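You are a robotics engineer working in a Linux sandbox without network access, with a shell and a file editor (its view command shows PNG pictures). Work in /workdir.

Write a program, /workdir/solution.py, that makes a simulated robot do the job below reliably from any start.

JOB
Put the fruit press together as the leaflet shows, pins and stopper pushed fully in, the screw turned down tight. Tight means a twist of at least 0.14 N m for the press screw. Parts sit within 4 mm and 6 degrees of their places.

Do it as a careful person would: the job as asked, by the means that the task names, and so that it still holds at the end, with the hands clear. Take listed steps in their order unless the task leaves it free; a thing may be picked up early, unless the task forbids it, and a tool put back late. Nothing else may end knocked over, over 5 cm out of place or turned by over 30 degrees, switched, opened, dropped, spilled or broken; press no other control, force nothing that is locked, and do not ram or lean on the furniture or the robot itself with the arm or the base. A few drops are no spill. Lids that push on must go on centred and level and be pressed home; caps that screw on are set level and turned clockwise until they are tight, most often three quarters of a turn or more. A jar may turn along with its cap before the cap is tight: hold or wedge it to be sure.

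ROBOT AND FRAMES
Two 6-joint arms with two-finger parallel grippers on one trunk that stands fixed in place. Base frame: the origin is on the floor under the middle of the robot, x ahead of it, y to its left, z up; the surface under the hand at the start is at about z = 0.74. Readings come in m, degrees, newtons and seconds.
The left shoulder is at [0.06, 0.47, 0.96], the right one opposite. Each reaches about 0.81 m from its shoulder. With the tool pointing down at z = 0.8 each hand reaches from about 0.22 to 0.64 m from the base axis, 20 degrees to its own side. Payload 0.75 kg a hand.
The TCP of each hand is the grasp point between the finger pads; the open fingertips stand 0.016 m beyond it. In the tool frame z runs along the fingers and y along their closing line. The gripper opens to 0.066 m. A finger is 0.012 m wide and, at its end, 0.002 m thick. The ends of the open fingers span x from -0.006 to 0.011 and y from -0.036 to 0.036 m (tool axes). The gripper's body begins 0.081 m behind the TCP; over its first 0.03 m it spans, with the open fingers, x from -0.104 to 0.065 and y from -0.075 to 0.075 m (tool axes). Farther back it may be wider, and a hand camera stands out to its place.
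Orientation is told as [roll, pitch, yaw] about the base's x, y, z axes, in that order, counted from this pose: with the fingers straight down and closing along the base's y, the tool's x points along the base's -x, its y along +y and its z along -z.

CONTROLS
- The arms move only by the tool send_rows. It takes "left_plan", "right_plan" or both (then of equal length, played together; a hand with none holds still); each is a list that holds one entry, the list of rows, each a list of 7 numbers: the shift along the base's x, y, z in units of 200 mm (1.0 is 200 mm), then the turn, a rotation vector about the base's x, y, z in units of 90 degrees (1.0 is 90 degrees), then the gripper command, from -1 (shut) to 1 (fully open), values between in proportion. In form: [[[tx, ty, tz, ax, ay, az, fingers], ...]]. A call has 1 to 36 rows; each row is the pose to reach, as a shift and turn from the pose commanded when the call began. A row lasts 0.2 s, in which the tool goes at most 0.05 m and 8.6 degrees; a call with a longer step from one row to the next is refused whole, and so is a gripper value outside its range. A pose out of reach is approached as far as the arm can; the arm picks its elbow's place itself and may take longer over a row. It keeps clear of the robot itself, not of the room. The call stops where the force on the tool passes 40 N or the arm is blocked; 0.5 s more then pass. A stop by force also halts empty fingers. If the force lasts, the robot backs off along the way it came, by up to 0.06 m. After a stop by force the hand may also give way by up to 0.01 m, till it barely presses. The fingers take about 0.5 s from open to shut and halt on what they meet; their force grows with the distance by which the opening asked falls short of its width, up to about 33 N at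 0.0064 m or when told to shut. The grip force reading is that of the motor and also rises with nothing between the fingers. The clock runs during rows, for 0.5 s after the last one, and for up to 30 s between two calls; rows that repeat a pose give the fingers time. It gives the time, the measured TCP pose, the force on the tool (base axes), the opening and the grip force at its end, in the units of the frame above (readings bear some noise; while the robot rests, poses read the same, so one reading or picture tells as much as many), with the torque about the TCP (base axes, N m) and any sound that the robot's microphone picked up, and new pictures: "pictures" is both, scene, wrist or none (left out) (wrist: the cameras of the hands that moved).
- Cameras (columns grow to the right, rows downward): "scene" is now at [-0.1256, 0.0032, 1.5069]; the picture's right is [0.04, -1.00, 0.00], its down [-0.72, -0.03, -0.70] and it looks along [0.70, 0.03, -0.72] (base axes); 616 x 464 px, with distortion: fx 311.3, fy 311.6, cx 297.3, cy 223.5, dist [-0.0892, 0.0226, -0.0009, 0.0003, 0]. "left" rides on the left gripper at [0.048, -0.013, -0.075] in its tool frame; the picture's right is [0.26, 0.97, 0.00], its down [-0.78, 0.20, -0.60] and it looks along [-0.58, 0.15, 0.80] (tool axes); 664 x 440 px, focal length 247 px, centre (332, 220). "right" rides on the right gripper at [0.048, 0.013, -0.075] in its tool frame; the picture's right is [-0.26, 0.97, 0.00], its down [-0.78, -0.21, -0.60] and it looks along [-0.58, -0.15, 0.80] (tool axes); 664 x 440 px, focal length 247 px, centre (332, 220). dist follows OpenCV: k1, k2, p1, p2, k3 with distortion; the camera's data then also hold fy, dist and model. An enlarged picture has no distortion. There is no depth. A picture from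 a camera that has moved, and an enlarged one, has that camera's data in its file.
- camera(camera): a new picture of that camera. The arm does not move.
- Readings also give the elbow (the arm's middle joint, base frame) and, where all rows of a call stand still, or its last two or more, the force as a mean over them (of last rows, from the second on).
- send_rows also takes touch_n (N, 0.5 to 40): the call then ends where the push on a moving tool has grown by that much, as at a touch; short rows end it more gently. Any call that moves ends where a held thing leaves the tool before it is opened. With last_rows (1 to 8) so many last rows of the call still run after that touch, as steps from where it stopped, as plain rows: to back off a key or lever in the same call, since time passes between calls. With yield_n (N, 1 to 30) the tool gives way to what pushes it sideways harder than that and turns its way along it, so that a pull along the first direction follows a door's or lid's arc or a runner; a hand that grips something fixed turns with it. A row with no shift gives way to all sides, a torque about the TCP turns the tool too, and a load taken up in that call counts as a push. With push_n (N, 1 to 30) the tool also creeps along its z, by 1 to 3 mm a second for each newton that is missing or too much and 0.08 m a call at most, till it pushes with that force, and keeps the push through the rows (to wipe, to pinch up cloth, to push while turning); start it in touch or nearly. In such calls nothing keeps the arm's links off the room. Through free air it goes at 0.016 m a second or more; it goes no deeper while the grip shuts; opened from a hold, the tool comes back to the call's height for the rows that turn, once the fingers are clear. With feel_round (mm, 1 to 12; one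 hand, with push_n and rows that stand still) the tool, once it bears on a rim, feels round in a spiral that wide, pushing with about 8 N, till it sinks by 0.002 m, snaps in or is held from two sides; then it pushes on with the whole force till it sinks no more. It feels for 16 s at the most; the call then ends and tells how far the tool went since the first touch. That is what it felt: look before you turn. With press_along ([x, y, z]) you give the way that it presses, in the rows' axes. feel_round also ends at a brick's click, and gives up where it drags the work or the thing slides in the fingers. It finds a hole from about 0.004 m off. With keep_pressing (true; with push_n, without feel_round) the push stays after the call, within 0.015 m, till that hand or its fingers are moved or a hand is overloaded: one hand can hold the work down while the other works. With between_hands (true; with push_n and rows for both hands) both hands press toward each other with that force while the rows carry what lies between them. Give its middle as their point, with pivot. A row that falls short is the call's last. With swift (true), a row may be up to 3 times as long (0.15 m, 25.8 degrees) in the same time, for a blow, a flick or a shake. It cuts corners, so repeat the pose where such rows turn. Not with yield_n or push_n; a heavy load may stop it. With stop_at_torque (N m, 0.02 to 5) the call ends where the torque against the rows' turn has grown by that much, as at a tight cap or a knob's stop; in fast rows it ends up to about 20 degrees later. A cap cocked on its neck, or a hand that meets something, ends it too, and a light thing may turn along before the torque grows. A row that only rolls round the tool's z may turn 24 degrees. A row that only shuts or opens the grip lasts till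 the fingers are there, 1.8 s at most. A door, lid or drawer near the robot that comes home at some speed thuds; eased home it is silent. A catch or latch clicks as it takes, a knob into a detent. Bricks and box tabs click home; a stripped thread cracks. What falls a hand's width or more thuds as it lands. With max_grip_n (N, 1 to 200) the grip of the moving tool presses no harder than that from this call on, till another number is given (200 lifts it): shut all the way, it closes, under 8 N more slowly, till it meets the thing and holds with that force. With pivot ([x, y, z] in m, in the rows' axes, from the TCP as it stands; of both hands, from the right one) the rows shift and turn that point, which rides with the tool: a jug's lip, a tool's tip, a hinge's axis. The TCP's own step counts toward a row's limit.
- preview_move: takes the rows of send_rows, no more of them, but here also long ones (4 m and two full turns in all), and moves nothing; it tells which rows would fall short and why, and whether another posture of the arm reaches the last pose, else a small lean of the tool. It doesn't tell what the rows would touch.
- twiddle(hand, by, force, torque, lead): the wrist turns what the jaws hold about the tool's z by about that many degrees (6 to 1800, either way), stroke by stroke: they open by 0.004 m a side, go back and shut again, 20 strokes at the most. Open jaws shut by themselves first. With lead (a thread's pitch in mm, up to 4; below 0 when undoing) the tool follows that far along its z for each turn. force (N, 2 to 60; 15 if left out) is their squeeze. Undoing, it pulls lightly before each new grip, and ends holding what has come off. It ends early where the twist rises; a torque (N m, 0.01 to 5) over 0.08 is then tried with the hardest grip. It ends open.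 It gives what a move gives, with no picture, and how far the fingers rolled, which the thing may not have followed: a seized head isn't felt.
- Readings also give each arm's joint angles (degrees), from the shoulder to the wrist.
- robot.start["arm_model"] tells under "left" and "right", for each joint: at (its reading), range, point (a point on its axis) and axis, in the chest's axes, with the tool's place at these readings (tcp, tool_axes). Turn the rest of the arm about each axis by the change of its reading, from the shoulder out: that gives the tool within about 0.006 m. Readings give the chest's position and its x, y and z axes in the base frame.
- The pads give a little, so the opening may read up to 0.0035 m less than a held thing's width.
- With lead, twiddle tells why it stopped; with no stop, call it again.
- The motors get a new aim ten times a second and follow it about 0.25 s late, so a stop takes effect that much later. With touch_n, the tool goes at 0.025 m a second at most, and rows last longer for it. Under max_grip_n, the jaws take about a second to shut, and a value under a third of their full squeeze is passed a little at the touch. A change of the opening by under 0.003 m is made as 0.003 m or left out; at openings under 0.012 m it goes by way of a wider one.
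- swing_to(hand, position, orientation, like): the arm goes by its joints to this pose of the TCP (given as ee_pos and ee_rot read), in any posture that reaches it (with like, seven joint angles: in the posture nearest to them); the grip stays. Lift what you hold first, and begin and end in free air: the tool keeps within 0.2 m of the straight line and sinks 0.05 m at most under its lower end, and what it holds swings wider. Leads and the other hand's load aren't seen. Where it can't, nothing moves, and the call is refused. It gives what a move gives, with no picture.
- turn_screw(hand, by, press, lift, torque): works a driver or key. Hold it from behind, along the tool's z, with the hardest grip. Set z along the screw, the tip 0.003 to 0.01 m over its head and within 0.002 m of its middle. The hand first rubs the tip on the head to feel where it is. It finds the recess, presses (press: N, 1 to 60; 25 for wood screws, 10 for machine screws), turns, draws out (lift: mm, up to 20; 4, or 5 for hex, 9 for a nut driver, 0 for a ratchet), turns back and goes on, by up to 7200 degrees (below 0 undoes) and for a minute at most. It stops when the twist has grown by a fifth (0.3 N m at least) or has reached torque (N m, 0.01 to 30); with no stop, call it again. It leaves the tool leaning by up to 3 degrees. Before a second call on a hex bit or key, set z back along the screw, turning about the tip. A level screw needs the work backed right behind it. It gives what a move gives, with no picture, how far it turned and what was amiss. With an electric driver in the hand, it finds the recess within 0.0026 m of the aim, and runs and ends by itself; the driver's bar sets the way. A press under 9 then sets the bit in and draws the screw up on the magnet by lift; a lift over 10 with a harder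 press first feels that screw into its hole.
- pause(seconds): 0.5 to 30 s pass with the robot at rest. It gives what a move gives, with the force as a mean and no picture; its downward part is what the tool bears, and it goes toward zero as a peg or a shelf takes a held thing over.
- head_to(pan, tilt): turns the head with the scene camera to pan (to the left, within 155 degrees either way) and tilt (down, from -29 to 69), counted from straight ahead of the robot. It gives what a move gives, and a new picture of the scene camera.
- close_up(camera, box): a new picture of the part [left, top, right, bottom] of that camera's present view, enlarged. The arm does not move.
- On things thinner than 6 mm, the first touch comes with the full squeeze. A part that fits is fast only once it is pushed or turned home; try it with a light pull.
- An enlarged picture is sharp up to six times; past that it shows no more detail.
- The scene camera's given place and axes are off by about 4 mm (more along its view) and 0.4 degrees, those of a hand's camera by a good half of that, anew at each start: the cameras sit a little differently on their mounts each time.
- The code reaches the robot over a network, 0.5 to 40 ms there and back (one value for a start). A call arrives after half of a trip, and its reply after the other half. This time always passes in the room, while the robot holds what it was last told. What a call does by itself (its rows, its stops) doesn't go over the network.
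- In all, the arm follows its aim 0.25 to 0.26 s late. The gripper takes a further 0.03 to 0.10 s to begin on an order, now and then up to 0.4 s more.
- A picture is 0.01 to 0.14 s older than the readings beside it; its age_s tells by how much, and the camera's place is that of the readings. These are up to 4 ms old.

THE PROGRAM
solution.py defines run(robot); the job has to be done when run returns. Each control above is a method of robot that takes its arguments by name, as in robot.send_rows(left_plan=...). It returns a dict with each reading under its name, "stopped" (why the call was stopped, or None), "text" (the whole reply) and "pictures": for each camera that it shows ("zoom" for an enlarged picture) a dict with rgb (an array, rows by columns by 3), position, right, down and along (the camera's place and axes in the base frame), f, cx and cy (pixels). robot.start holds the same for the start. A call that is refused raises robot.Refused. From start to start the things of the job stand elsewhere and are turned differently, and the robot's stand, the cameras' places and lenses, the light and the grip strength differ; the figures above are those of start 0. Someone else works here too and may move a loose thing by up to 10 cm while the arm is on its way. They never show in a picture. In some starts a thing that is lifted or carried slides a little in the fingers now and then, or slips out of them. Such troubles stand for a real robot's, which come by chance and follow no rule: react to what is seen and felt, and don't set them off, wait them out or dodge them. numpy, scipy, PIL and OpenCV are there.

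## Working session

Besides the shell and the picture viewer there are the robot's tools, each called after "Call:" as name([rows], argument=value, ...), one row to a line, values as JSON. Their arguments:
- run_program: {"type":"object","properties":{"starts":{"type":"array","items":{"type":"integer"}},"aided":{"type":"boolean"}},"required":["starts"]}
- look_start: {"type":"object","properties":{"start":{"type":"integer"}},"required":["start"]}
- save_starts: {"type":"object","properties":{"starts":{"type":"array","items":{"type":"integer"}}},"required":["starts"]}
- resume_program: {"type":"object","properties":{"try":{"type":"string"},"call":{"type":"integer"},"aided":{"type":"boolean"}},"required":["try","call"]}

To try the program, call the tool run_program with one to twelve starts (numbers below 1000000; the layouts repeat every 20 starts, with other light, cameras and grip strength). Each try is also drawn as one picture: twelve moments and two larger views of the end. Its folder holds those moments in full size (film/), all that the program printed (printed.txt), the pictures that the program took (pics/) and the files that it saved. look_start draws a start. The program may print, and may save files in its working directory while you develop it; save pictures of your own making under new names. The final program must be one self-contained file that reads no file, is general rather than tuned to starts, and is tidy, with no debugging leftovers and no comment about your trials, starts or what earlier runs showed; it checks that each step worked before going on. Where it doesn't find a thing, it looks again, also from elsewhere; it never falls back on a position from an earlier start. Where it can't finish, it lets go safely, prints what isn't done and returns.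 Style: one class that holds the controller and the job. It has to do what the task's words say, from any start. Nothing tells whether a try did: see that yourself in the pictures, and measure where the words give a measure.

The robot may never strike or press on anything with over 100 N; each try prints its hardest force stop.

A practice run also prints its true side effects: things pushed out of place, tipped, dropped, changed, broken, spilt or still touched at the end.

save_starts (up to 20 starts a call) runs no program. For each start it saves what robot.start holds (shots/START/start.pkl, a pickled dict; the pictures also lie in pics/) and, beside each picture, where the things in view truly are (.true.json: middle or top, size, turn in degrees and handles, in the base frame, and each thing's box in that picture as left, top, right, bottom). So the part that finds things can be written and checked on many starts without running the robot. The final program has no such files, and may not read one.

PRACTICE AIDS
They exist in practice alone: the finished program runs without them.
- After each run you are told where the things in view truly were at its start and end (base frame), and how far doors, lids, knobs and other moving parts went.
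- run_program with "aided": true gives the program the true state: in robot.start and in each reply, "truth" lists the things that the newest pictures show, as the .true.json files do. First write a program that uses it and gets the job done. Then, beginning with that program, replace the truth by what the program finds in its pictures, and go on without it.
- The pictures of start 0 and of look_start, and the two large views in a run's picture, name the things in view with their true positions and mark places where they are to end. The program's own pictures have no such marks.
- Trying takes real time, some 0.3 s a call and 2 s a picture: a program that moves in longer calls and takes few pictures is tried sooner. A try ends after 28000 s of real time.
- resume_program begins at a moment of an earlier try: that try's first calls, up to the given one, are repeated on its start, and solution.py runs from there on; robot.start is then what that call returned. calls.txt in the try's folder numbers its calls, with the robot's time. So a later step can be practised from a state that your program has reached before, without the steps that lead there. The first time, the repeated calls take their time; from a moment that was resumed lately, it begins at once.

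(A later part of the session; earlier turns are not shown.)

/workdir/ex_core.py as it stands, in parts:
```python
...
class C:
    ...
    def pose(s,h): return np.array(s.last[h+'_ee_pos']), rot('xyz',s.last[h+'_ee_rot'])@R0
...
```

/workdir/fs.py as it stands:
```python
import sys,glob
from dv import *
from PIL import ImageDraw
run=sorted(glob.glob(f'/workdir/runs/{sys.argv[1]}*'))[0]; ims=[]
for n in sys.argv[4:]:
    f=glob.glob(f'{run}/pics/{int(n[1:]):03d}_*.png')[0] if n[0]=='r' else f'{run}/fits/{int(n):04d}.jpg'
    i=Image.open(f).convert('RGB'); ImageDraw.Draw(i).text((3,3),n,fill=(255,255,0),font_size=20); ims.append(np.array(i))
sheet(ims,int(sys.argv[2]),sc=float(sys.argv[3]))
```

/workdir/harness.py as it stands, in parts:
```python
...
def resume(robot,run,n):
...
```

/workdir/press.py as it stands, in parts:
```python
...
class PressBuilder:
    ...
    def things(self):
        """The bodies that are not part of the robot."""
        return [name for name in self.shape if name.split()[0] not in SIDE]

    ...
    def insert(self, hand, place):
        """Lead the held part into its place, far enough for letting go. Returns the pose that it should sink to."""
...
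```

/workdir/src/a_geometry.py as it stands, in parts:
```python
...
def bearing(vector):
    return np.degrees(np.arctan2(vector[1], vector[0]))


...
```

Call:
run_program(starts=[21,23,24,25,26,27])

```text
start 21: the program ran to its end; ended at 419 s after 246 calls; force stops 0; side effects: none; picture: runs/036_start21/film.png
truly, at the start (base frame, m): basket stave middle [0.6, 0.441, 0.801], turned -90.0 degrees; basket stave middle [0.6, 0.377, 0.801], turned -90.0 degrees; basket stave middle [0.6, 0.313, 0.801], turned -90.0 degrees; basket stave middle [0.6, 0.249, 0.801], turned -90.0 degrees; basket stave middle [0.66, 0.441, 0.801], turned -90.0 degrees; basket stave middle [0.66, 0.377, 0.801], turned -90.0 degrees; basket stave middle [0.66, 0.313, 0.801], turned -90.0 degrees; basket stave middle [0.66, 0.249, 0.801], turned -90.0 degrees; wide black hoop middle [0.403, 0.271, 0.753], turned -79.0 degrees; narrow bright hoop middle [0.389, 0.448, 0.748], turned -86.0 degrees; press plunger middle [0.443, -0.168, 0.807], turned -73.0 degrees; thrust cap middle [0.536, -0.295, 0.75], turned -85.0 degrees; press yoke middle [0.565, -0.385, 0.856], turned 0.0 degrees; yoke pin middle [0.601, -0.213, 0.761], turned -90.0 degrees; yoke pin middle [0.601, -0.255, 0.761], turned -90.0 degrees; spout stopper middle [0.601, -0.297, 0.761], turned -90.0 degrees
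truly, at the end (base frame, m): basket stave middle [0.562, -0.006, 0.821], turned 157.0 degrees; basket stave middle [0.528, 0.074, 0.821], turned 68.0 degrees; basket stave middle [0.528, 0.026, 0.821], turned 113.0 degrees; basket stave middle [0.641, 0.073, 0.821], turned -67.0 degrees; basket stave middle [0.609, 0.107, 0.821], turned -23.0 degrees; basket stave middle [0.561, 0.106, 0.821], turned 23.0 degrees; basket stave middle [0.608, -0.006, 0.821], turned -157.0 degrees; basket stave middle [0.641, 0.027, 0.821], turned -113.0 degrees; wide black hoop middle [0.403, 0.271, 0.753], turned -79.0 degrees; narrow bright hoop middle [0.389, 0.448, 0.748], turned -86.0 degrees; press plunger middle [0.443, -0.168, 0.807], turned -73.0 degrees; thrust cap middle [0.536, -0.295, 0.75], turned -85.0 degrees; press yoke middle [0.565, -0.385, 0.856], turned 0.0 degrees; yoke pin middle [0.601, -0.213, 0.761], turned -90.0 degrees; yoke pin middle [0.601, -0.255, 0.761], turned -90.0 degrees; spout stopper middle [0.601, -0.297, 0.761], turned -90.0 degrees
9/102 hand [-0.3  0.4  0.3  0.1  0.2  0.1] part [-0.2 -0.   0.2 -0.1 -0.1 -0.3] w 0.0
242 poked [ 1.1 -0.4  2.1 -0.3 -0.3 -0.2]
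246 leans [ 0.12  0.24  0.63  0.25  0.09 -0.14 -0.02  0.82]
246 spot [0.28 0.   0.74] inf inf
246 spot [ 0.34 -0.06  0.74] inf inf
246 spot [ 0.28 -0.06  0.74] inf inf
246 spot [0.28 0.06 0.74] inf inf
246 spot [0.34 0.12 0.74] inf inf
246 spot [ 0.28 -0.12  0.74] inf inf
246 spot [0.28 0.12 0.74] inf inf
246 spot [0.34 0.18 0.74] inf inf
246 spot [ 0.28 -0.18  0.74] inf inf
246 spot [0.28 0.18 0.74] inf inf
Traceback (most recent call last):
  File "/workdir/press.py", line 1652, in assemble
    self.bring(name, self.places()[name])
    ~~~~~~~~~~^^^^^^^^^^^^^^^^^^^^^^^^^^^
  File "/workdir/press.py", line 1622, in bring
    self.restage(name, place)
    ~~~~~~~~~~~~^^^^^^^^^^^^^
  File "/workdir/press.py", line 1572, in restage
    raise RuntimeError(f'no grasp serves for the {name}')
RuntimeError: no grasp serves for the wide hoop
== MARK fail 246 t 418.6

start 23: the program ran to its end; ended at 884 s after 511 calls; force stops 2, the hardest at 40 N; side effects: pr screw is still touched; picture: runs/036_start23/film.png
truly, at the start (base frame, m): basket stave middle [0.6, 0.441, 0.801], turned -90.0 degrees; basket stave middle [0.6, 0.377, 0.801], turned -90.0 degrees; basket stave middle [0.6, 0.313, 0.801], turned -90.0 degrees; basket stave middle [0.6, 0.249, 0.801], turned -90.0 degrees; basket stave middle [0.66, 0.441, 0.801], turned -90.0 degrees; basket stave middle [0.66, 0.377, 0.801], turned -90.0 degrees; basket stave middle [0.66, 0.313, 0.801], turned -90.0 degrees; basket stave middle [0.66, 0.249, 0.801], turned -90.0 degrees; wide black hoop middle [0.383, 0.272, 0.753], turned -95.0 degrees; narrow bright hoop middle [0.411, 0.489, 0.748], turned -72.0 degrees; press plunger middle [0.389, -0.122, 0.807], turned -84.0 degrees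; thrust cap middle [0.433, -0.251, 0.75], turned -109.0 degrees; press yoke middle [0.565, -0.385, 0.856], turned 0.0 degrees; yoke pin middle [0.601, -0.213, 0.761], turned -90.0 degrees; yoke pin middle [0.601, -0.255, 0.761], turned -90.0 degrees; spout stopper middle [0.601, -0.297, 0.761], turned -90.0 degrees
truly, at the end (base frame, m): basket stave middle [0.562, -0.007, 0.821], turned 157.0 degrees; basket stave middle [0.529, 0.073, 0.822], turned 68.0 degrees; basket stave middle [0.529, 0.027, 0.822], turned 113.0 degrees; basket stave middle [0.641, 0.074, 0.822], turned -66.0 degrees; basket stave middle [0.608, 0.107, 0.822], turned -22.0 degrees; basket stave middle [0.562, 0.106, 0.821], turned 23.0 degrees; basket stave middle [0.609, -0.006, 0.822], turned -158.0 degrees; basket stave middle [0.641, 0.027, 0.822], turned -113.0 degrees; wide black hoop middle [0.587, 0.05, 0.789], turned 97.0 degrees; narrow bright hoop middle [0.584, 0.05, 0.86], turned 153.0 degrees; press plunger middle [0.585, 0.05, 0.843], turned -55.0 degrees; thrust cap middle [0.585, 0.051, 0.909], turned -7.0 degrees; press yoke middle [0.585, 0.05, 0.876], turned 90.0 degrees; yoke pin middle [0.572, -0.047, 0.799], turned -91.0 degrees; yoke pin middle [0.572, 0.147, 0.799], turned -164.0 degrees; press screw middle [0.686, -0.166, 0.802], turned -90.0 degrees
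passed its limit at 40 N (the readings are from after the stop); the commanded pose is now the measured one
510   sight screw all 0.72 part 0.67/71 hand [-0.  -0.4 -1.   0.1 -0.  -0.1] part [-2.9 -2.7  2.3 -0.5  3.5 -0.8] w 14.6
510 leave 0.336 0.036
# 511 STOP stopped in row 4 (right hand): the force on the tool passed its limit at 40 N (the readings are from after the stop); the commanded pose is now the measured one
Traceback (most recent call last):
  File "/workdir/press.py", line 1008, in travel
    self.follow(hand, path)
    ~~~~~~~~~~~^^^^^^^^^^^^
  File "/workdir/harness.py", line 44, in follow
    arm=s.arms[hand]; q0=arm.joints; tr=arm.trim.copy(); r=PressBuilder.follow(s,hand,path,*a,**k)
                                                           ~~~~~~~~~~~~~~~~~~~^^^^^^^^^^^^^^^^^^^^
  File "/workdir/press.py", line 995, in follow
    raise RuntimeError(f'the {hand} arm was stopped on its way')
RuntimeError: the right arm was stopped on its way
== MARK fail 511 t 883.6

start 24: the program ran to its end; ended at 429 s after 252 calls; force stops 0; side effects: none; picture: runs/036_start24/film.png
truly, at the start (base frame, m): basket stave middle [0.6, 0.441, 0.801], turned -90.0 degrees; basket stave middle [0.6, 0.377, 0.801], turned -90.0 degrees; basket stave middle [0.6, 0.313, 0.801], turned -90.0 degrees; basket stave middle [0.6, 0.249, 0.801], turned -90.0 degrees; basket stave middle [0.66, 0.441, 0.801], turned -90.0 degrees; basket stave middle [0.66, 0.377, 0.801], turned -90.0 degrees; basket stave middle [0.66, 0.313, 0.801], turned -90.0 degrees; basket stave middle [0.66, 0.249, 0.801], turned -90.0 degrees; wide black hoop middle [0.431, 0.22, 0.753], turned -107.0 degrees; narrow bright hoop middle [0.467, 0.423, 0.748],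 turned -96.0 degrees; press plunger middle [0.457, -0.114, 0.807], turned -116.0 degrees; thrust cap middle [0.498, -0.301, 0.75], turned -96.0 degrees; press yoke middle [0.565, -0.385, 0.856], turned 0.0 degrees; yoke pin middle [0.601, -0.213, 0.761], turned -90.0 degrees; yoke pin middle [0.601, -0.255, 0.761], turned -90.0 degrees; spout stopper middle [0.601, -0.297, 0.761], turned -90.0 degrees
truly, at the end (base frame, m): basket stave middle [0.528, 0.073, 0.821], turned 67.0 degrees; basket stave middle [0.562, -0.006, 0.821], turned 157.0 degrees; basket stave middle [0.641, 0.073, 0.821], turned -67.0 degrees; basket stave middle [0.561, 0.107, 0.821], turned 23.0 degrees; basket stave middle [0.529, 0.027, 0.821], turned 113.0 degrees; basket stave middle [0.609, 0.107, 0.821], turned -22.0 degrees; basket stave middle [0.608, -0.006, 0.821], turned -157.0 degrees; basket stave middle [0.641, 0.027, 0.821], turned -113.0 degrees; wide black hoop middle [0.431, 0.22, 0.753], turned -107.0 degrees; narrow bright hoop middle [0.467, 0.423, 0.748], turned -96.0 degrees; press plunger middle [0.457, -0.114, 0.807], turned -116.0 degrees; thrust cap middle [0.498, -0.301, 0.75], turned -96.0 degrees; press yoke middle [0.565, -0.385, 0.856], turned 0.0 degrees; yoke pin middle [0.601, -0.213, 0.761], turned -90.0 degrees; yoke pin middle [0.601, -0.255, 0.761], turned -90.0 degrees; spout stopper middle [0.601, -0.297, 0.761], turned -90.0 degrees
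446 left [ 0.59 -0.38 -0.71] 30.0
245   sight stave 2 all 0.80 part 0.78/102 hand [-0.2  0.9  0.8  0.1  0.1  0.1] part [-0.  -0.1  0.2  0.  -0.1  0. ] w 0.0
248 poked [-0.4 -1.1  1.2 -0.1 -0.3 -0.1]
252 leans [ 0.07  0.06  0.36  0.06  0.08  0.18 -0.    0.05]
252 spot [0.28 0.   0.74] inf inf
252 spot [ 0.28 -0.06  0.74] inf inf
252 spot [0.28 0.06 0.74] inf inf
252 spot [ 0.28 -0.12  0.74] inf inf
252 spot [0.28 0.12 0.74] inf inf
252 spot [0.34 0.18 0.74] inf inf
252 spot [ 0.28 -0.18  0.74] inf inf
252 spot [0.28 0.18 0.74] inf inf
Traceback (most recent call last):
  File "/workdir/press.py", line 1652, in assemble
    self.bring(name, self.places()[name])
    ~~~~~~~~~~^^^^^^^^^^^^^^^^^^^^^^^^^^^
  File "/workdir/press.py", line 1622, in bring
    self.restage(name, place)
    ~~~~~~~~~~~~^^^^^^^^^^^^^
  File "/workdir/press.py", line 1572, in restage
    raise RuntimeError(f'no grasp serves for the {name}')
RuntimeError: no grasp serves for the wide hoop
== MARK fail 252 t 429.1

start 25: the program ran to its end; ended at 456 s after 265 calls; force stops 0; side effects: none; picture: runs/036_start25/film.png
truly, at the start (base frame, m): basket stave middle [0.6, 0.441, 0.801], turned -90.0 degrees; basket stave middle [0.6, 0.377, 0.801], turned -90.0 degrees; basket stave middle [0.6, 0.313, 0.801], turned -90.0 degrees; basket stave middle [0.6, 0.249, 0.801], turned -90.0 degrees; basket stave middle [0.66, 0.441, 0.801], turned -90.0 degrees; basket stave middle [0.66, 0.377, 0.801], turned -90.0 degrees; basket stave middle [0.66, 0.313, 0.801], turned -90.0 degrees; basket stave middle [0.66, 0.249, 0.801], turned -90.0 degrees; wide black hoop middle [0.391, 0.148, 0.753], turned -109.0 degrees; narrow bright hoop middle [0.414, 0.398, 0.748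], turned -128.0 degrees; press plunger middle [0.44, -0.134, 0.807], turned -71.0 degrees; thrust cap middle [0.475, -0.252, 0.75], turned -108.0 degrees; press yoke middle [0.565, -0.385, 0.856], turned 0.0 degrees; yoke pin middle [0.601, -0.213, 0.761], turned -90.0 degrees; yoke pin middle [0.601, -0.255, 0.761], turned -90.0 degrees; spout stopper middle [0.601, -0.297, 0.761], turned -90.0 degrees
truly, at the end (base frame, m): basket stave middle [0.562, -0.006, 0.821], turned 158.0 degrees; basket stave middle [0.529, 0.073, 0.821], turned 68.0 degrees; basket stave middle [0.529, 0.027, 0.821], turned 112.0 degrees; basket stave middle [0.641, 0.073, 0.821], turned -67.0 degrees; basket stave middle [0.609, 0.106, 0.821], turned -22.0 degrees; basket stave middle [0.562, 0.107, 0.821], turned 22.0 degrees; basket stave middle [0.608, -0.006, 0.821], turned -157.0 degrees; basket stave middle [0.65, 0.023, 0.822], turned -113.0 degrees; wide black hoop middle [0.391, 0.148, 0.753], turned -109.0 degrees; narrow bright hoop middle [0.414, 0.398, 0.748], turned -128.0 degrees; press plunger middle [0.44, -0.134, 0.807], turned -71.0 degrees; thrust cap middle [0.475, -0.252, 0.75], turned -108.0 degrees; press yoke middle [0.565, -0.385, 0.856], turned 0.0 degrees; yoke pin middle [0.601, -0.213, 0.761], turned -90.0 degrees; yoke pin middle [0.601, -0.255, 0.761], turned -90.0 degrees; spout stopper middle [0.601, -0.297, 0.761], turned -90.0 degrees
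.1]
252 << seat stave 2 share 0.85 short 0.9 aside 1.1 lean 0.6
== MARK stave 2 252 t 420.6
254 leans [10.79 -0.13 -0.05  0.52 10.78 -0.13  0.01 -0.29]
254 poke stave 3 9.554 left [ 0.59 -0.39 -0.71] 30.5
257   sight stave 3 all 0.83 part 0.84/97 hand [ 1.7  0.4 -1.2 -0.2  0.1 -0.2] part [-0.4 -0.  -0.2 -0.1  0.4 -0.5] w 0.0
261 poked [-0.3 -0.   3.7 -0.4 -0.3  0.1]
265 leans [ 0.11  0.03 -0.07 -0.05 10.79 -0.2   0.09 -0.29]
265 poke stave 7 inf
Traceback (most recent call last):
  File "/workdir/press.py", line 1651, in assemble
    self.straighten()
    ~~~~~~~~~~~~~~~^^
  File "/workdir/press.py", line 1471, in straighten
    self.poke(name, staves[name].pose, points, -np.sign(leans[name]) * staves[name].pose[:3, 0])
    ~~~~~~~~~^^^^^^^^^^^^^^^^^^^^^^^^^^^^^^^^^^^^^^^^^^^^^^^^^^^^^^^^^^^^^^^^^^^^^^^^^^^^^^^^^^^
  File "/workdir/press.py", line 1403, in poke
    raise RuntimeError(f'no finger gets to the {name}')
RuntimeError: no finger gets to the stave 7
== MARK fail 265 t 455.6

start 26: the program ran to its end; ended at 450 s after 278 calls; force stops 0; side effects: none; picture: runs/036_start26/film.png
truly, at the start (base frame, m): basket stave middle [0.6, 0.441, 0.801], turned -90.0 degrees; basket stave middle [0.6, 0.377, 0.801], turned -90.0 degrees; basket stave middle [0.6, 0.313, 0.801], turned -90.0 degrees; basket stave middle [0.6, 0.249, 0.801], turned -90.0 degrees; basket stave middle [0.66, 0.441, 0.801], turned -90.0 degrees; basket stave middle [0.66, 0.377, 0.801], turned -90.0 degrees; basket stave middle [0.66, 0.313, 0.801], turned -90.0 degrees; basket stave middle [0.66, 0.249, 0.801], turned -90.0 degrees; wide black hoop middle [0.453, 0.244, 0.753], turned -114.0 degrees; narrow bright hoop middle [0.405, 0.447, 0.748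], turned -79.0 degrees; press plunger middle [0.402, -0.109, 0.807], turned -103.0 degrees; thrust cap middle [0.391, -0.292, 0.75], turned -67.0 degrees; press yoke middle [0.565, -0.385, 0.856], turned 0.0 degrees; yoke pin middle [0.601, -0.213, 0.761], turned -90.0 degrees; yoke pin middle [0.601, -0.255, 0.761], turned -90.0 degrees; spout stopper middle [0.601, -0.297, 0.761], turned -90.0 degrees
truly, at the end (base frame, m): basket stave middle [0.561, -0.006, 0.821], turned 157.0 degrees; basket stave middle [0.528, 0.074, 0.821], turned 67.0 degrees; basket stave middle [0.529, 0.027, 0.821], turned 113.0 degrees; basket stave middle [0.641, 0.073, 0.821], turned -67.0 degrees; basket stave middle [0.609, 0.106, 0.821], turned -22.0 degrees; basket stave middle [0.561, 0.107, 0.821], turned 23.0 degrees; basket stave middle [0.608, -0.006, 0.821], turned -158.0 degrees; basket stave middle [0.65, 0.023, 0.822], turned -113.0 degrees; wide black hoop middle [0.453, 0.244, 0.753], turned -114.0 degrees; narrow bright hoop middle [0.405, 0.447, 0.748], turned -79.0 degrees; press plunger middle [0.402, -0.109, 0.807], turned -103.0 degrees; thrust cap middle [0.391, -0.292, 0.75], turned -67.0 degrees; press yoke middle [0.565, -0.385, 0.856], turned 0.0 degrees; yoke pin middle [0.601, -0.213, 0.761], turned -90.0 degrees; yoke pin middle [0.601, -0.255, 0.761], turned -90.0 degrees; spout stopper middle [0.601, -0.297, 0.761], turned -90.0 degrees
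1]
265 << seat stave 2 share 0.82 short 1.0 aside 1.4 lean 0.8
== MARK stave 2 265 t 414.3
267 leans [10.81  0.01  0.02  0.44 10.49 -0.25  0.08  0.62]
267 poke stave 3 12.103 left [ 0.59 -0.38 -0.71] 30.0
270   sight stave 3 all 0.84 part 0.78/95 hand [ 1.4  0.4 -1.  -0.2  0.1 -0.1] part [-0.4 -0.1 -0.1 -0.1  0.4 -0.8] w 0.0
274 poked [-0.  -0.9  5.3 -0.3 -0.4  0.1]
278 leans [ 0.03  0.02  0.15  0.18 10.4  -0.21  0.06  0.72]
278 poke stave 7 inf
Traceback (most recent call last):
  File "/workdir/press.py", line 1651, in assemble
    self.straighten()
    ~~~~~~~~~~~~~~~^^
  File "/workdir/press.py", line 1471, in straighten
    self.poke(name, staves[name].pose, points, -np.sign(leans[name]) * staves[name].pose[:3, 0])
    ~~~~~~~~~^^^^^^^^^^^^^^^^^^^^^^^^^^^^^^^^^^^^^^^^^^^^^^^^^^^^^^^^^^^^^^^^^^^^^^^^^^^^^^^^^^^
  File "/workdir/press.py", line 1403, in poke
    raise RuntimeError(f'no finger gets to the {name}')
RuntimeError: no finger gets to the stave 7
== MARK fail 278 t 449.8

start 27: the program ran to its end; ended at 455 s after 271 calls; force stops 0; side effects: none; picture: runs/036_start27/film.png
truly, at the start (base frame, m): basket stave middle [0.6, 0.441, 0.801], turned -90.0 degrees; basket stave middle [0.6, 0.377, 0.801], turned -90.0 degrees; basket stave middle [0.6, 0.313, 0.801], turned -90.0 degrees; basket stave middle [0.6, 0.249, 0.801], turned -90.0 degrees; basket stave middle [0.66, 0.441, 0.801], turned -90.0 degrees; basket stave middle [0.66, 0.377, 0.801], turned -90.0 degrees; basket stave middle [0.66, 0.313, 0.801], turned -90.0 degrees; basket stave middle [0.66, 0.249, 0.801], turned -90.0 degrees; wide black hoop middle [0.398, 0.287, 0.753], turned -85.0 degrees; narrow bright hoop middle [0.397, 0.482, 0.748],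 turned -84.0 degrees; press plunger middle [0.458, -0.126, 0.807], turned -78.0 degrees; thrust cap middle [0.505, -0.229, 0.75], turned -108.0 degrees; press yoke middle [0.565, -0.385, 0.856], turned 0.0 degrees; yoke pin middle [0.601, -0.213, 0.761], turned -90.0 degrees; yoke pin middle [0.601, -0.255, 0.761], turned -90.0 degrees; spout stopper middle [0.601, -0.297, 0.761], turned -90.0 degrees
truly, at the end (base frame, m): basket stave middle [0.561, -0.006, 0.821], turned 157.0 degrees; basket stave middle [0.529, 0.073, 0.821], turned 67.0 degrees; basket stave middle [0.641, 0.074, 0.821], turned -67.0 degrees; basket stave middle [0.561, 0.107, 0.821], turned 23.0 degrees; basket stave middle [0.529, 0.026, 0.821], turned 112.0 degrees; basket stave middle [0.609, 0.106, 0.821], turned -22.0 degrees; basket stave middle [0.608, -0.006, 0.821], turned -157.0 degrees; basket stave middle [0.65, 0.022, 0.822], turned -113.0 degrees; wide black hoop middle [0.398, 0.287, 0.753], turned -85.0 degrees; narrow bright hoop middle [0.397, 0.482, 0.748], turned -84.0 degrees; press plunger middle [0.458, -0.126, 0.807], turned -78.0 degrees; thrust cap middle [0.505, -0.229, 0.75], turned -108.0 degrees; press yoke middle [0.565, -0.385, 0.856], turned 0.0 degrees; yoke pin middle [0.601, -0.213, 0.761], turned -90.0 degrees; yoke pin middle [0.601, -0.255, 0.761], turned -90.0 degrees; spout stopper middle [0.601, -0.297, 0.761], turned -90.0 degrees
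0.1]
258 << seat stave 4 share 0.87 short 0.8 aside 0.5 lean 0.5
== MARK stave 4 258 t 420.5
260 leans [10.81 -0.16 -0.14  0.41 10.8  -0.04  0.12 -0.11]
260 poke stave 2 9.63 left [ 0.6  -0.38 -0.71] 30.5
263   sight stave 2 all 0.85 part 0.75/90 hand [ 1.2  0.3 -1.6 -0.2 -0.  -0.1] part [-0.2 -0.1 -0.1 -0.2  0.1 -0.7] w 0.0
267 poked [ 0.7  0.4  6.7 -0.1 -0.7  0.2]
271 leans [ 0.12 -0.21 -0.11  0.48 10.76 -0.3   0.2  -0.06]
271 poke stave 7 inf
Traceback (most recent call last):
  File "/workdir/press.py", line 1651, in assemble
    self.straighten()
    ~~~~~~~~~~~~~~~^^
  File "/workdir/press.py", line 1471, in straighten
    self.poke(name, staves[name].pose, points, -np.sign(leans[name]) * staves[name].pose[:3, 0])
    ~~~~~~~~~^^^^^^^^^^^^^^^^^^^^^^^^^^^^^^^^^^^^^^^^^^^^^^^^^^^^^^^^^^^^^^^^^^^^^^^^^^^^^^^^^^^
  File "/workdir/press.py", line 1403, in poke
    raise RuntimeError(f'no finger gets to the {name}')
RuntimeError: no finger gets to the stave 7
== MARK fail 271 t 455.1
```

```bash
cd /workdir; for d in runs/036*; do echo == $d; grep -v '^$' $d/printed.txt | grep -v sight | tail -14 | cut -c1-200; done
```

```text
== runs/036_start21
246 spot [0.34 0.18 0.74] inf inf
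246 spot [ 0.28 -0.18  0.74] inf inf
246 spot [0.28 0.18 0.74] inf inf
Traceback (most recent call last):
  File "/workdir/press.py", line 1652, in assemble
    self.bring(name, self.places()[name])
    ~~~~~~~~~~^^^^^^^^^^^^^^^^^^^^^^^^^^^
  File "/workdir/press.py", line 1622, in bring
    self.restage(name, place)
    ~~~~~~~~~~~~^^^^^^^^^^^^^
  File "/workdir/press.py", line 1572, in restage
    raise RuntimeError(f'no grasp serves for the {name}')
RuntimeError: no grasp serves for the wide hoop
== MARK fail 246 t 418.6
== runs/036_start23
# 508 STOP stopped in row 3 (right hand): the force on the tool passed its limit at 40 N (the readings are from after the stop); the commanded pose is now the measured one
510 leave 0.336 0.036
# 511 STOP stopped in row 4 (right hand): the force on the tool passed its limit at 40 N (the readings are from after the stop); the commanded pose is now the measured one
Traceback (most recent call last):
  File "/workdir/press.py", line 1008, in travel
    self.follow(hand, path)
    ~~~~~~~~~~~^^^^^^^^^^^^
  File "/workdir/harness.py", line 44, in follow
    arm=s.arms[hand]; q0=arm.joints; tr=arm.trim.copy(); r=PressBuilder.follow(s,hand,path,*a,**k)
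                                                           ~~~~~~~~~~~~~~~~~~~^^^^^^^^^^^^^^^^^^^^
  File "/workdir/press.py", line 995, in follow
    raise RuntimeError(f'the {hand} arm was stopped on its way')
RuntimeError: the right arm was stopped on its way
== MARK fail 511 t 883.6
== runs/036_start24
252 spot [0.34 0.18 0.74] inf inf
252 spot [ 0.28 -0.18  0.74] inf inf
252 spot [0.28 0.18 0.74] inf inf
Traceback (most recent call last):
  File "/workdir/press.py", line 1652, in assemble
    self.bring(name, self.places()[name])
    ~~~~~~~~~~^^^^^^^^^^^^^^^^^^^^^^^^^^^
  File "/workdir/press.py", line 1622, in bring
    self.restage(name, place)
    ~~~~~~~~~~~~^^^^^^^^^^^^^
  File "/workdir/press.py", line 1572, in restage
    raise RuntimeError(f'no grasp serves for the {name}')
RuntimeError: no grasp serves for the wide hoop
== MARK fail 252 t 429.1
== runs/036_start25
261 poked [-0.3 -0.   3.7 -0.4 -0.3  0.1]
265 leans [ 0.11  0.03 -0.07 -0.05 10.79 -0.2   0.09 -0.29]
265 poke stave 7 inf
Traceback (most recent call last):
  File "/workdir/press.py", line 1651, in assemble
    self.straighten()
    ~~~~~~~~~~~~~~~^^
  File "/workdir/press.py", line 1471, in straighten
    self.poke(name, staves[name].pose, points, -np.sign(leans[name]) * staves[name].pose[:3, 0])
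    ~~~~~~~~~^^^^^^^^^^^^^^^^^^^^^^^^^^^^^^^^^^^^^^^^^^^^^^^^^^^^^^^^^^^^^^^^^^^^^^^^^^^^^^^^^^^
  File "/workdir/press.py", line 1403, in poke
    raise RuntimeError(f'no finger gets to the {name}')
RuntimeError: no finger gets to the stave 7
== MARK fail 265 t 455.6
== runs/036_start26
274 poked [-0.  -0.9  5.3 -0.3 -0.4  0.1]
278 leans [ 0.03  0.02  0.15  0.18 10.4  -0.21  0.06  0.72]
278 poke stave 7 inf
Traceback (most recent call last):
  File "/workdir/press.py", line 1651, in assemble
    self.straighten()
    ~~~~~~~~~~~~~~~^^
  File "/workdir/press.py", line 1471, in straighten
    self.poke(name, staves[name].pose, points, -np.sign(leans[name]) * staves[name].pose[:3, 0])
    ~~~~~~~~~^^^^^^^^^^^^^^^^^^^^^^^^^^^^^^^^^^^^^^^^^^^^^^^^^^^^^^^^^^^^^^^^^^^^^^^^^^^^^^^^^^^
  File "/workdir/press.py", line 1403, in poke
    raise RuntimeError(f'no finger gets to the {name}')
RuntimeError: no finger gets to the stave 7
== MARK fail 278 t 449.8
== runs/036_start27
267 poked [ 0.7  0.4  6.7 -0.1 -0.7  0.2]
271 leans [ 0.12 -0.21 -0.11  0.48 10.76 -0.3   0.2  -0.06]
271 poke stave 7 inf
Traceback (most recent call last):
  File "/workdir/press.py", line 1651, in assemble
    self.straighten()
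    ~~~~~~~~~~~~~~~^^
  File "/workdir/press.py", line 1471, in straighten
    self.poke(name, staves[name].pose, points, -np.sign(leans[name]) * staves[name].pose[:3, 0])
    ~~~~~~~~~^^^^^^^^^^^^^^^^^^^^^^^^^^^^^^^^^^^^^^^^^^^^^^^^^^^^^^^^^^^^^^^^^^^^^^^^^^^^^^^^^^^
  File "/workdir/press.py", line 1403, in poke
    raise RuntimeError(f'no finger gets to the {name}')
RuntimeError: no finger gets to the stave 7
== MARK fail 271 t 455.1
```

```bash
cd /workdir; for d in runs/036*; do echo == $d; grep -E '>>|<<|leans|STOP|#' $d/printed.txt | cut -c1-150; done | head -150
```

```text
== runs/036_start21
41 >> stave 3 left 1.146 [ -2.5   0.  108. ] [ 0.   -0.87 -0.5 ] 0.0
65 << seat stave 3 share 0.86 short 0.1 aside 0.6 lean 0.1
65 >> stave 4 left 2.55 [ -2.5   0.  108. ] [ 0.   -0.5  -0.87] 0.0
88 << seat stave 4 share 0.79 short 0.1 aside 0.8 lean 0.4
88 >> stave 1 left 5.271 [ -2.5   0.  108. ] [ 0.    0.77 -0.64] 0.0
112 << seat stave 1 share 0.86 short -0.1 aside 0.5 lean 0.4
112 >> stave 5 left 2.845 [ -2.5   0.  108. ] [ 0.   -0.64 -0.77] 0.0
137 << seat stave 5 share 0.81 short 0.1 aside 0.9 lean 0.2
137 >> stave 7 left 6.432 [-17.2   -0.   114.81] [ 0.77  0.   -0.64] 1.8
160 << seat stave 7 share 0.84 short -0.1 aside 0.4 lean 0.0
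160 >> stave 6 left 7.344 [-10.78   0.   122.47] [ 0.77  0.   -0.64] 1.5
185 << seat stave 6 share 0.88 short -0.3 aside 0.1 lean 0.1
185 >> stave 0 left 0.718 [ -2.5   0.  108. ] [ 0.    0.64 -0.77] 0.0
207 << seat stave 0 share 0.81 short -0.2 aside 0.3 lean 0.4
207 >> stave 2 left 1.953 [ -2.5   0.  108. ] [ 0.    0.5  -0.87] 0.0
233 << seat stave 2 share 0.85 short 0.8 aside 0.7 lean 0.9
235 leans [10.47  0.23  0.15  0.18  0.31 -0.07 -0.06  0.81]
246 leans [ 0.12  0.24  0.63  0.25  0.09 -0.14 -0.02  0.82]
== runs/036_start23
# 3 right hand out of reach, approached as far as the arm can: row 6 (row 6: joint 5 at its end (1 is at the shoulder); short by 0.008 m and 0.0 degre
41 >> stave 3 left 1.027 [ -2.5   0.  108. ] [ 0.   -0.87 -0.5 ] 0.0
66 << seat stave 3 share 0.88 short 0.0 aside 0.5 lean 0.0
66 >> stave 4 left 1.693 [ -2.5   0.  108. ] [ 0.   -0.5  -0.87] 0.0
91 << seat stave 4 share 0.73 short 0.1 aside 0.9 lean 0.4
91 >> stave 1 left 2.73 [ -2.5   0.  108. ] [ 0.    0.64 -0.77] 0.0
119 << seat stave 1 share 0.87 short -0.2 aside 0.4 lean 0.3
119 >> stave 5 left 2.308 [ -2.5   0.  108. ] [ 0.   -0.64 -0.77] 0.0
142 << seat stave 5 share 0.79 short -0.2 aside 0.8 lean 0.4
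142 >> stave 7 left 5.427 [-10.78   0.   122.47] [ 0.77  0.   -0.64] 1.5
167 << seat stave 7 share 0.92 short -0.2 aside 0.2 lean 0.5
167 >> stave 6 left 7.504 [-10.78   0.   122.47] [ 0.77  0.   -0.64] 1.5
191 << seat stave 6 share 0.92 short -0.2 aside 0.1 lean 0.2
191 >> stave 0 left 0.385 [ -2.5   0.  108. ] [ 0.    0.64 -0.77] 0.0
229 << seat stave 0 share 0.82 short 0.1 aside 0.9 lean 0.1
229 >> stave 2 left 1.676 [ -2.5   0.  108. ] [ 0.    0.5  -0.87] 0.3
262 << seat stave 2 share 0.88 short 0.8 aside 0.4 lean 0.7
264 leans [-0.33  0.26 -0.33  0.04  0.18 -0.07  0.54  0.29]
264 >> wide hoop left 0.0 [71.   -2.11 32.33] [ 0.    0.5  -0.87] 0.0
289 << seat wide hoop share 0.79 short 0.8 aside 2.6 lean 1.0
291 leans [ 0.13 -9.38 -0.38  0.23  0.2   0.04  0.41 -9.57]
300 leans [-0.37 -9.01  0.48  0.14  0.19 -0.03  0.03 -0.28]
311 leans [-0.42  0.25  0.5   0.14  0.11  0.03 -0.   -0.25]
311 >> narrow hoop left 0.109 [66.4  -2.11 22.83] [ 0.    0.5  -0.87] 0.0
334 << seat narrow hoop share 0.78 short 0.3 aside 0.3 lean 0.5
336 leans [ 0.25  0.23 -0.04  0.17  0.12  0.01  0.28 -9.17]
346 leans [ 0.25  0.27  0.03  0.2   0.08  0.02  0.6  -0.44]
346 >> plunger left 0.0 [  0.   0. 124.] [ 0.77  0.   -0.64] 0.0
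373 << seat plunger share 0.82 short 0.8 aside 1.0 lean 0.4
373 >> cap right 4.462 [-4.9   0.   18.52] [ 0.87  0.   -0.5 ] 0.0
397 << seat cap share 0.65 short -0.2 aside 1.2 lean 0.4
397 >> yoke right 0.11 [  0.    0.  211.6] [-0.42  0.91 -0.  ] 0.0
424 << seat yoke share 0.81 short 0.6 aside 0.3 lean 0.1
424 >> pin 0 right 0.5 [-8.68  0.    3.31] [0.5  0.   0.87] 0.5
453 << seat pin 0 share 0.72 short 0.8 aside 2.7 lean 1.3
471 >> pin 1 left 1.932 [-11.59   0.    10.68] [0.94 0.   0.34] 0.5
499 << seat pin 1 share 0.73 short 1.1 aside 2.5 lean 3.7
499 >> screw right 1.338 [-4.33 -0.76 75.9 ] [ 0.95  0.17 -0.26] 0.5
# 508 STOP stopped in row 3 (right hand): the force on the tool passed its limit at 40 N (the readings are from after the stop); the commanded pose is
# 511 STOP stopped in row 4 (right hand): the force on the tool passed its limit at 40 N (the readings are from after the stop); the commanded pose is
== runs/036_start24
# 3 right hand out of reach, approached as far as the arm can: row 6 (row 6: joint 5 at its end (1 is at the shoulder); short by 0.006 m and 0.0 degre
41 >> stave 2 left 1.004 [ -2.5   0.  108. ] [ 0.   -0.87 -0.5 ] 0.0
65 << seat stave 2 share 0.83 short 0.1 aside 0.6 lean 0.1
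65 >> stave 5 left 1.459 [ -2.5   0.  108. ] [ 0.   -0.64 -0.77] 0.0
88 << seat stave 5 share 0.69 short 0.0 aside 0.6 lean 0.3
88 >> stave 0 left 2.405 [ -2.5   0.  108. ] [ 0.    0.77 -0.64] 0.0
116 << seat stave 0 share 0.86 short -0.1 aside 0.3 lean 0.6
116 >> stave 3 left 1.029 [ -2.5   0.  108. ] [ 0.   -0.64 -0.77] 0.0
141 << seat stave 3 share 0.61 short -0.1 aside 0.4 lean 0.7
141 >> stave 7 left 7.507 [-17.2   -0.   114.81] [ 0.77  0.   -0.64] 1.8
164 << seat stave 7 share 0.88 short 0.2 aside 0.6 lean 0.1
164 >> stave 6 left 6.494 [-10.78   0.   122.47] [ 0.77  0.   -0.64] 1.5
191 << seat stave 6 share 0.85 short -0.3 aside 0.3 lean 0.3
191 >> stave 1 left 1.078 [ -2.5   0.  108. ] [ 0.    0.64 -0.77] 0.0
216 << seat stave 1 share 0.71 short -0.2 aside 0.6 lean 0.4
216 >> stave 4 left 3.699 [ -2.5   0.  108. ] [ 0.    0.5  -0.87] 0.3
240 << seat stave 4 share 0.82 short 0.6 aside 1.0 lean 0.7
242 leans [10.77  0.13  0.36  0.07  0.07 -0.    0.06  0.04]
252 leans [ 0.07  0.06  0.36  0.06  0.08  0.18 -0.    0.05]
== runs/036_start25
41 >> stave 3 left 1.042 [ -2.5   0.  108. ] [ 0.   -0.87 -0.5 ] 0.0
65 << seat stave 3 share 0.82 short 0.1 aside 0.2 lean 0.1
65 >> stave 4 left 1.419 [ -2.5   0.  108. ] [ 0.   -0.5  -0.87] 0.0
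90 << seat stave 4 share 0.75 short 0.2 aside 0.3 lean 0.2
90 >> stave 1 left 2.715 [ -2.5   0.  108. ] [ 0.    0.64 -0.77] 0.0
116 << seat stave 1 share 0.81 short -0.0 aside 0.4 lean 0.2
116 >> stave 5 left 1.995 [ -2.5   0.  108. ] [ 0.   -0.64 -0.77] 0.0
146 << seat stave 5 share 0.73 short -0.0 aside 1.4 lean 0.3
146 >> stave 7 left 7.059 [-10.78   0.   122.47] [ 0.77  0.   -0.64] 1.5
170 << seat stave 7 share 0.92 short 0.0 aside 0.1 lean 0.2
170 >> stave 6 left 7.547 [-10.78   0.   122.47] [ 0.77  0.   -0.64] 1.5
194 << seat stave 6 share 0.83 short -0.2 aside 0.4 lean 0.3
194 >> stave 0 left 0.377 [ -2.5   0.  108. ] [ 0.    0.64 -0.77] 0.0
221 << seat stave 0 share 0.75 short -0.0 aside 0.3 lean 0.3
221 >> stave 2 left 1.447 [ -2.5   0.  108. ] [ 0.    0.5  -0.87] 0.3
252 << seat stave 2 share 0.85 short 0.9 aside 1.1 lean 0.6
254 leans [10.79 -0.13 -0.05  0.52 10.78 -0.13  0.01 -0.29]
265 leans [ 0.11  0.03 -0.07 -0.05 10.79 -0.2   0.09 -0.29]
    self.poke(name, staves[name].pose, points, -np.sign(leans[name]) * staves[name].pose[:3, 0])
== runs/036_start26
41 >> stave 3 left 1.223 [ -2.5   0.  108. ] [ 0.   -0.87 -0.5 ] 0.0
67 << seat stave 3 share 0.87 short 0.1 aside 0.7 lean 0.2
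67 >> stave 4 left 2.089 [ -2.5   0.  108. ] [ 0.   -0.5  -0.87] 0.0
93 << seat stave 4 share 0.76 short 0.3 aside 0.0 lean 0.4
93 >> stave 1 left 5.857 [ -2.5   0.  108. ] [ 0.    0.77 -0.64] 0.0
118 << seat stave 1 share 0.84 short -0.1 aside 1.0 lean 0.6
118 >> stave 5 left 2.526 [ -2.5   0.  108. ] [ 0.   -0.64 -0.77] 0.0
144 << seat stave 5 share 0.82 short -0.1 aside 1.2 lean 0.2
144 >> stave 7 left 6.062 [-17.2   -0.   114.81] [ 0.77  0.   -0.64] 1.8
170 << seat stave 7 share 0.86 short -0.0 aside 0.4 lean 0.1
170 >> stave 6 left 9.832 [-10.78   0.   122.47] [ 0.77  0.   -0.64] 1.5
196 << seat stave 6 share 0.73 short -0.2 aside 0.3 lean 0.1
196 >> stave 0 left 0.675 [ -2.5   0.  108. ] [ 0.    0.64 -0.77] 0.0
223 << seat stave 0 share 0.81 short -0.2 aside 0.5 lean 0.2
223 >> stave 2 left 1.765 [ -2.5   0.  108. ] [ 0.    0.5  -0.87] 0.0
265 << seat stave 2 share 0.82 short 1.0 aside 1.4 lean 0.8
267 leans [10.81  0.01  0.02  0.44 10.49 -0.25  0.08  0.62]
278 leans [ 0.03  0.02  0.15  0.18 10.4  -0.21  0.06  0.72]
    self.poke(name, staves[name].pose, points, -np.sign(leans[name]) * staves[name].pose[:3, 0])
== runs/036_start27
41 >> stave 2 left 1.0 [ -2.5   0.  108. ] [ 0.   -0.87 -0.5 ] 0.0
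67 << seat stave 2 share 0.87 short 0.0 aside 0.4 lean 0.1
67 >> stave 5 left 1.373 [ -2.5   0.  108. ] [ 0.   -0.64 -0.77] 0.0
93 << seat stave 5 share 0.73 short -0.0 aside 0.7 lean 0.2
93 >> stave 1 left 2.186 [ -2.5   0.  108. ] [ 0.    0.64 -0.77] 0.0
122 << seat stave 1 share 0.75 short 0.1 aside 0.6 lean 0.1
122 >> stave 3 left 0.962 [ -2.5   0.  108. ] [ 0.   -0.64 -0.77] 0.3
147 << seat stave 3 share 0.78 short 0.0 aside 0.4 lean 0.3
147 >> stave 7 left 5.214 [-10.78   0.   122.47] [ 0.77  0.   -0.64] 1.5
170 << seat stave 7 share 0.91 short -0.3 aside 0.4 lean 0.7
170 >> stave 6 left 5.695 [-17.2   -0.   114.81] [ 0.77  0.   -0.64] 1.8
195 << seat stave 6 share 0.91 short -0.3 aside 0.4 lean 0.2
195 >> stave 0 left 0.359 [ -2.5   0.  108. ] [ 0.    0.64 -0.77] 0.0
228 << seat stave 0 share 0.80 short 0.2 aside 0.4 lean 0.0
228 >> stave 4 left 2.938 [ -2.5   0.  108. ] [ 0.    0.5  -0.87] 0.3
258 << seat stave 4 share 0.87 short 0.8 aside 0.5 lean 0.5
260 leans [10.81 -0.16 -0.14  0.41 10.8  -0.04  0.12 -0.11]
271 leans [ 0.12 -0.21 -0.11  0.48 10.76 -0.3   0.2  -0.06]
    self.poke(name, staves[name].pose, points, -np.sign(leans[name]) * staves[name].pose[:3, 0])
```

```bash
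cd /workdir && cat > st.py <<'E'
"""offline: load a marked state"""
import sys; sys.path.insert(0,'/workdir')
from harness import *
class R: start=None; Refused=Exception
def load(run,n):
    b=resume(R(),run,n); b.draw=False; return b
def show(b,names=None):
    for n in names or b.things():
        p=b.pose[n]; print(n,(p[:3,3]*1e3).round(1),'yaw %.1f'%bearing(p[:3,0]),'z',p[:3,2].round(3))
E
python - <<'E'
from st import *
for r,n in(('036_start21',246),('036_start24',252)):
    b=load(r,n); show(b,['base','wide hoop','narrow hoop','plunger','cap'])
E
sed -n '/MARK pin 1/,$p' runs/036_start23/printed.txt | grep -v '^$' | head -12 | cut -c1-200; sed -n '/MARK stave 6/,/leans/p' runs/036_start25/printed.txt | cut -c1-170
```

```text
base [592.3  52.7 740. ] yaw 0.1 z [0. 0. 1.]
wide hoop [602.3  53.4 740. ] yaw 0.0 z [0. 0. 1.]
narrow hoop [396.  450.6 740. ] yaw 0.0 z [0. 0. 1.]
plunger [ 451.9 -166.1  740. ] yaw 0.0 z [0. 0. 1.]
cap [ 542.9 -291.7  740. ] yaw 0.0 z [0. 0. 1.]
base [581.7  54.1 740. ] yaw 0.1 z [0. 0. 1.]
wide hoop [591.6  54.7 740. ] yaw -0.0 z [0. 0. 1.]
narrow hoop [462.7 427.6 740. ] yaw 0.0 z [0. 0. 1.]
plunger [ 455.8 -110.1  740. ] yaw 0.0 z [0. 0. 1.]
cap [ 495.  -296.7  740. ] yaw 0.0 z [0. 0. 1.]
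== MARK pin 1 499 t 854.6
499 >> screw right 1.338 [-4.33 -0.76 75.9 ] [ 0.95  0.17 -0.26] 0.5
504   sight screw all 0.72 part 0.72/145 hand [-0.5  0.3 -0.8 -0.  -0.1  0.1] part [-0.2  0.1  0.1  0.  -0.  -0.1] w 36.1
# 508 STOP stopped in row 3 (right hand): the force on the tool passed its limit at 40 N (the readings are from after the stop); the commanded pose is now the measured one
510   sight screw all 0.72 part 0.67/71 hand [-0.  -0.4 -1.   0.1 -0.  -0.1] part [-2.9 -2.7  2.3 -0.5  3.5 -0.8] w 14.6
510 leave 0.336 0.036
# 511 STOP stopped in row 4 (right hand): the force on the tool passed its limit at 40 N (the readings are from after the stop); the commanded pose is now the measured one
Traceback (most recent call last):
  File "/workdir/press.py", line 1008, in travel
    self.follow(hand, path)
    ~~~~~~~~~~~^^^^^^^^^^^^
  File "/workdir/harness.py", line 44, in follow
== MARK stave 6 194 t 334.3
194 >> stave 0 left 0.377 [ -2.5   0.  108. ] [ 0.    0.64 -0.77] 0.0
197   sight stave 0 all 0.90 part 0.92/126 hand [ 1.1 -1.4  0.6 -0.3  0.2  0.1] part [-0.3 -0.2  0.   0.   0.2 -0.3] w 25.9
204   sight stave 0 all 0.91 part 0.92/93 hand [ 0.3 -0.8 -0.5  0.2  0.1 -0. ] part [ 0.2  0.4 -0.5  0.3 -0.  -0.1] w 8.2
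204 leave 0.288 0.012
207   sight stave 0 all 0.74 part 0.70/82 hand [ 1.6 -0.5  0.1  0.1  0.   0. ] part [ 1.2  0.5  0.7  0.5  0.3 -0.1] w 8.2
210   sight stave 0 all 0.76 part 0.74/78 hand [ 0.3 -0.1  0.4  0.   0.  -0. ] part [ 0.4 -0.2  0.5 -0.  -0.  -0.1] w 8.2
213 settled False [-0.8 -0.7  5.2 -0.3  0.2 -0.2]
214 pressed [-0.8 -0.5 -4.3 -0.2  0.1 -0.3]
215 deeper 0 [  0.1  -0.4 -11.   -0.   -0.2   0. ]
217   sight stave 0 all 0.78 part 0.83/66 hand [ 0.3 -0.  -0.2  0.  -0.1 -0.1] part [-0.   0.2 -0.1  0.1  0.2  0. ] w 8.2
217 in 12.0 [  0.1  -0.2 -11.2   0.1  -0.    0.1]
221 << seat stave 0 share 0.75 short -0.0 aside 0.3 lean 0.3
== MARK stave 0 221 t 372.2
221 >> stave 2 left 1.447 [ -2.5   0.  108. ] [ 0.    0.5  -0.87] 0.3
224   sight stave 2 all 0.93 part 0.92/122 hand [ 0.7 -0.9  0.7  0.   0.1 -0.1] part [-0.2 -0.1 -0.   0.   0.2 -0.3] w 26.2
230   sight stave 2 all 0.89 part 0.92/72 hand [-0.1 -0.3  0.3 -0.1 -0.   0. ] part [-1.1 -0.2 -0.5  0.2  0.7 -1.4] w 7.9
230 leave 0.067 0.012
234   sight stave 2 all 0.73 part 0.91/78 hand [ 1.4 -0.9  0.8  0.4 -0.1  0.3] part [ 0.9  0.9  2.8  0.3  0.3 -0.1] w 7.9
237   sight stave 2 all 0.73 part 0.95/78 hand [ 0.1 -0.4 -0.1  0.2 -0.1  0. ] part [ 0.2 -0.   0.4  0.2 -0.   0. ] w 7.9
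240 settled False [ 0.4 -1.   5.5  0.1  0.4  0.3]
241 pressed [-0.8  0.7 -6.2  0.1 -0.  -0.1]
242 deeper 0 [  0.2   0.2 -10.6  -0.1  -0.   -0.2]
243 deeper 2 [ 0.5 -0.8 -9.6 -0.2 -0.1 -0.2]
244 deeper 4 [  0.5  -0.2 -10.8  -0.   -0.1  -0.1]
245 deeper 6 [  0.2  -0.1 -10.8  -0.1  -0.2   0.1]
246 deeper 8 [  0.3  -0.2 -10.8  -0.2  -0.3   0.2]
248   sight stave 2 all 0.74 part 0.91/66 hand [ 0.3 -0.2 -0.4  0.   0.1  0. ] part [ 0.1  0.4 -0.   0.3  0.1 -0.1] w 7.9
248 in 12.0 [  0.4   0.2 -10.8   0.1  -0.2   0.1]
252 << seat stave 2 share 0.85 short 0.9 aside 1.1 lean 0.6
== MARK stave 2 252 t 420.6
254 leans [10.79 -0.13 -0.05  0.52 10.78 -0.13  0.01 -0.29]
```

```bash
cd /workdir && sed -i 's#run=sorted(glob.glob(f./workdir/runs/{sys.argv\[1\]}\*.))\[0\]#run=sorted(glob.glob(f"/workdir/runs/{sys.argv[1]}*"))[0]#' fs.py && python fs.py 036_start25 3 0.68 207 210 217 221 234 237 248 252 254
```

```text
(no output)
```

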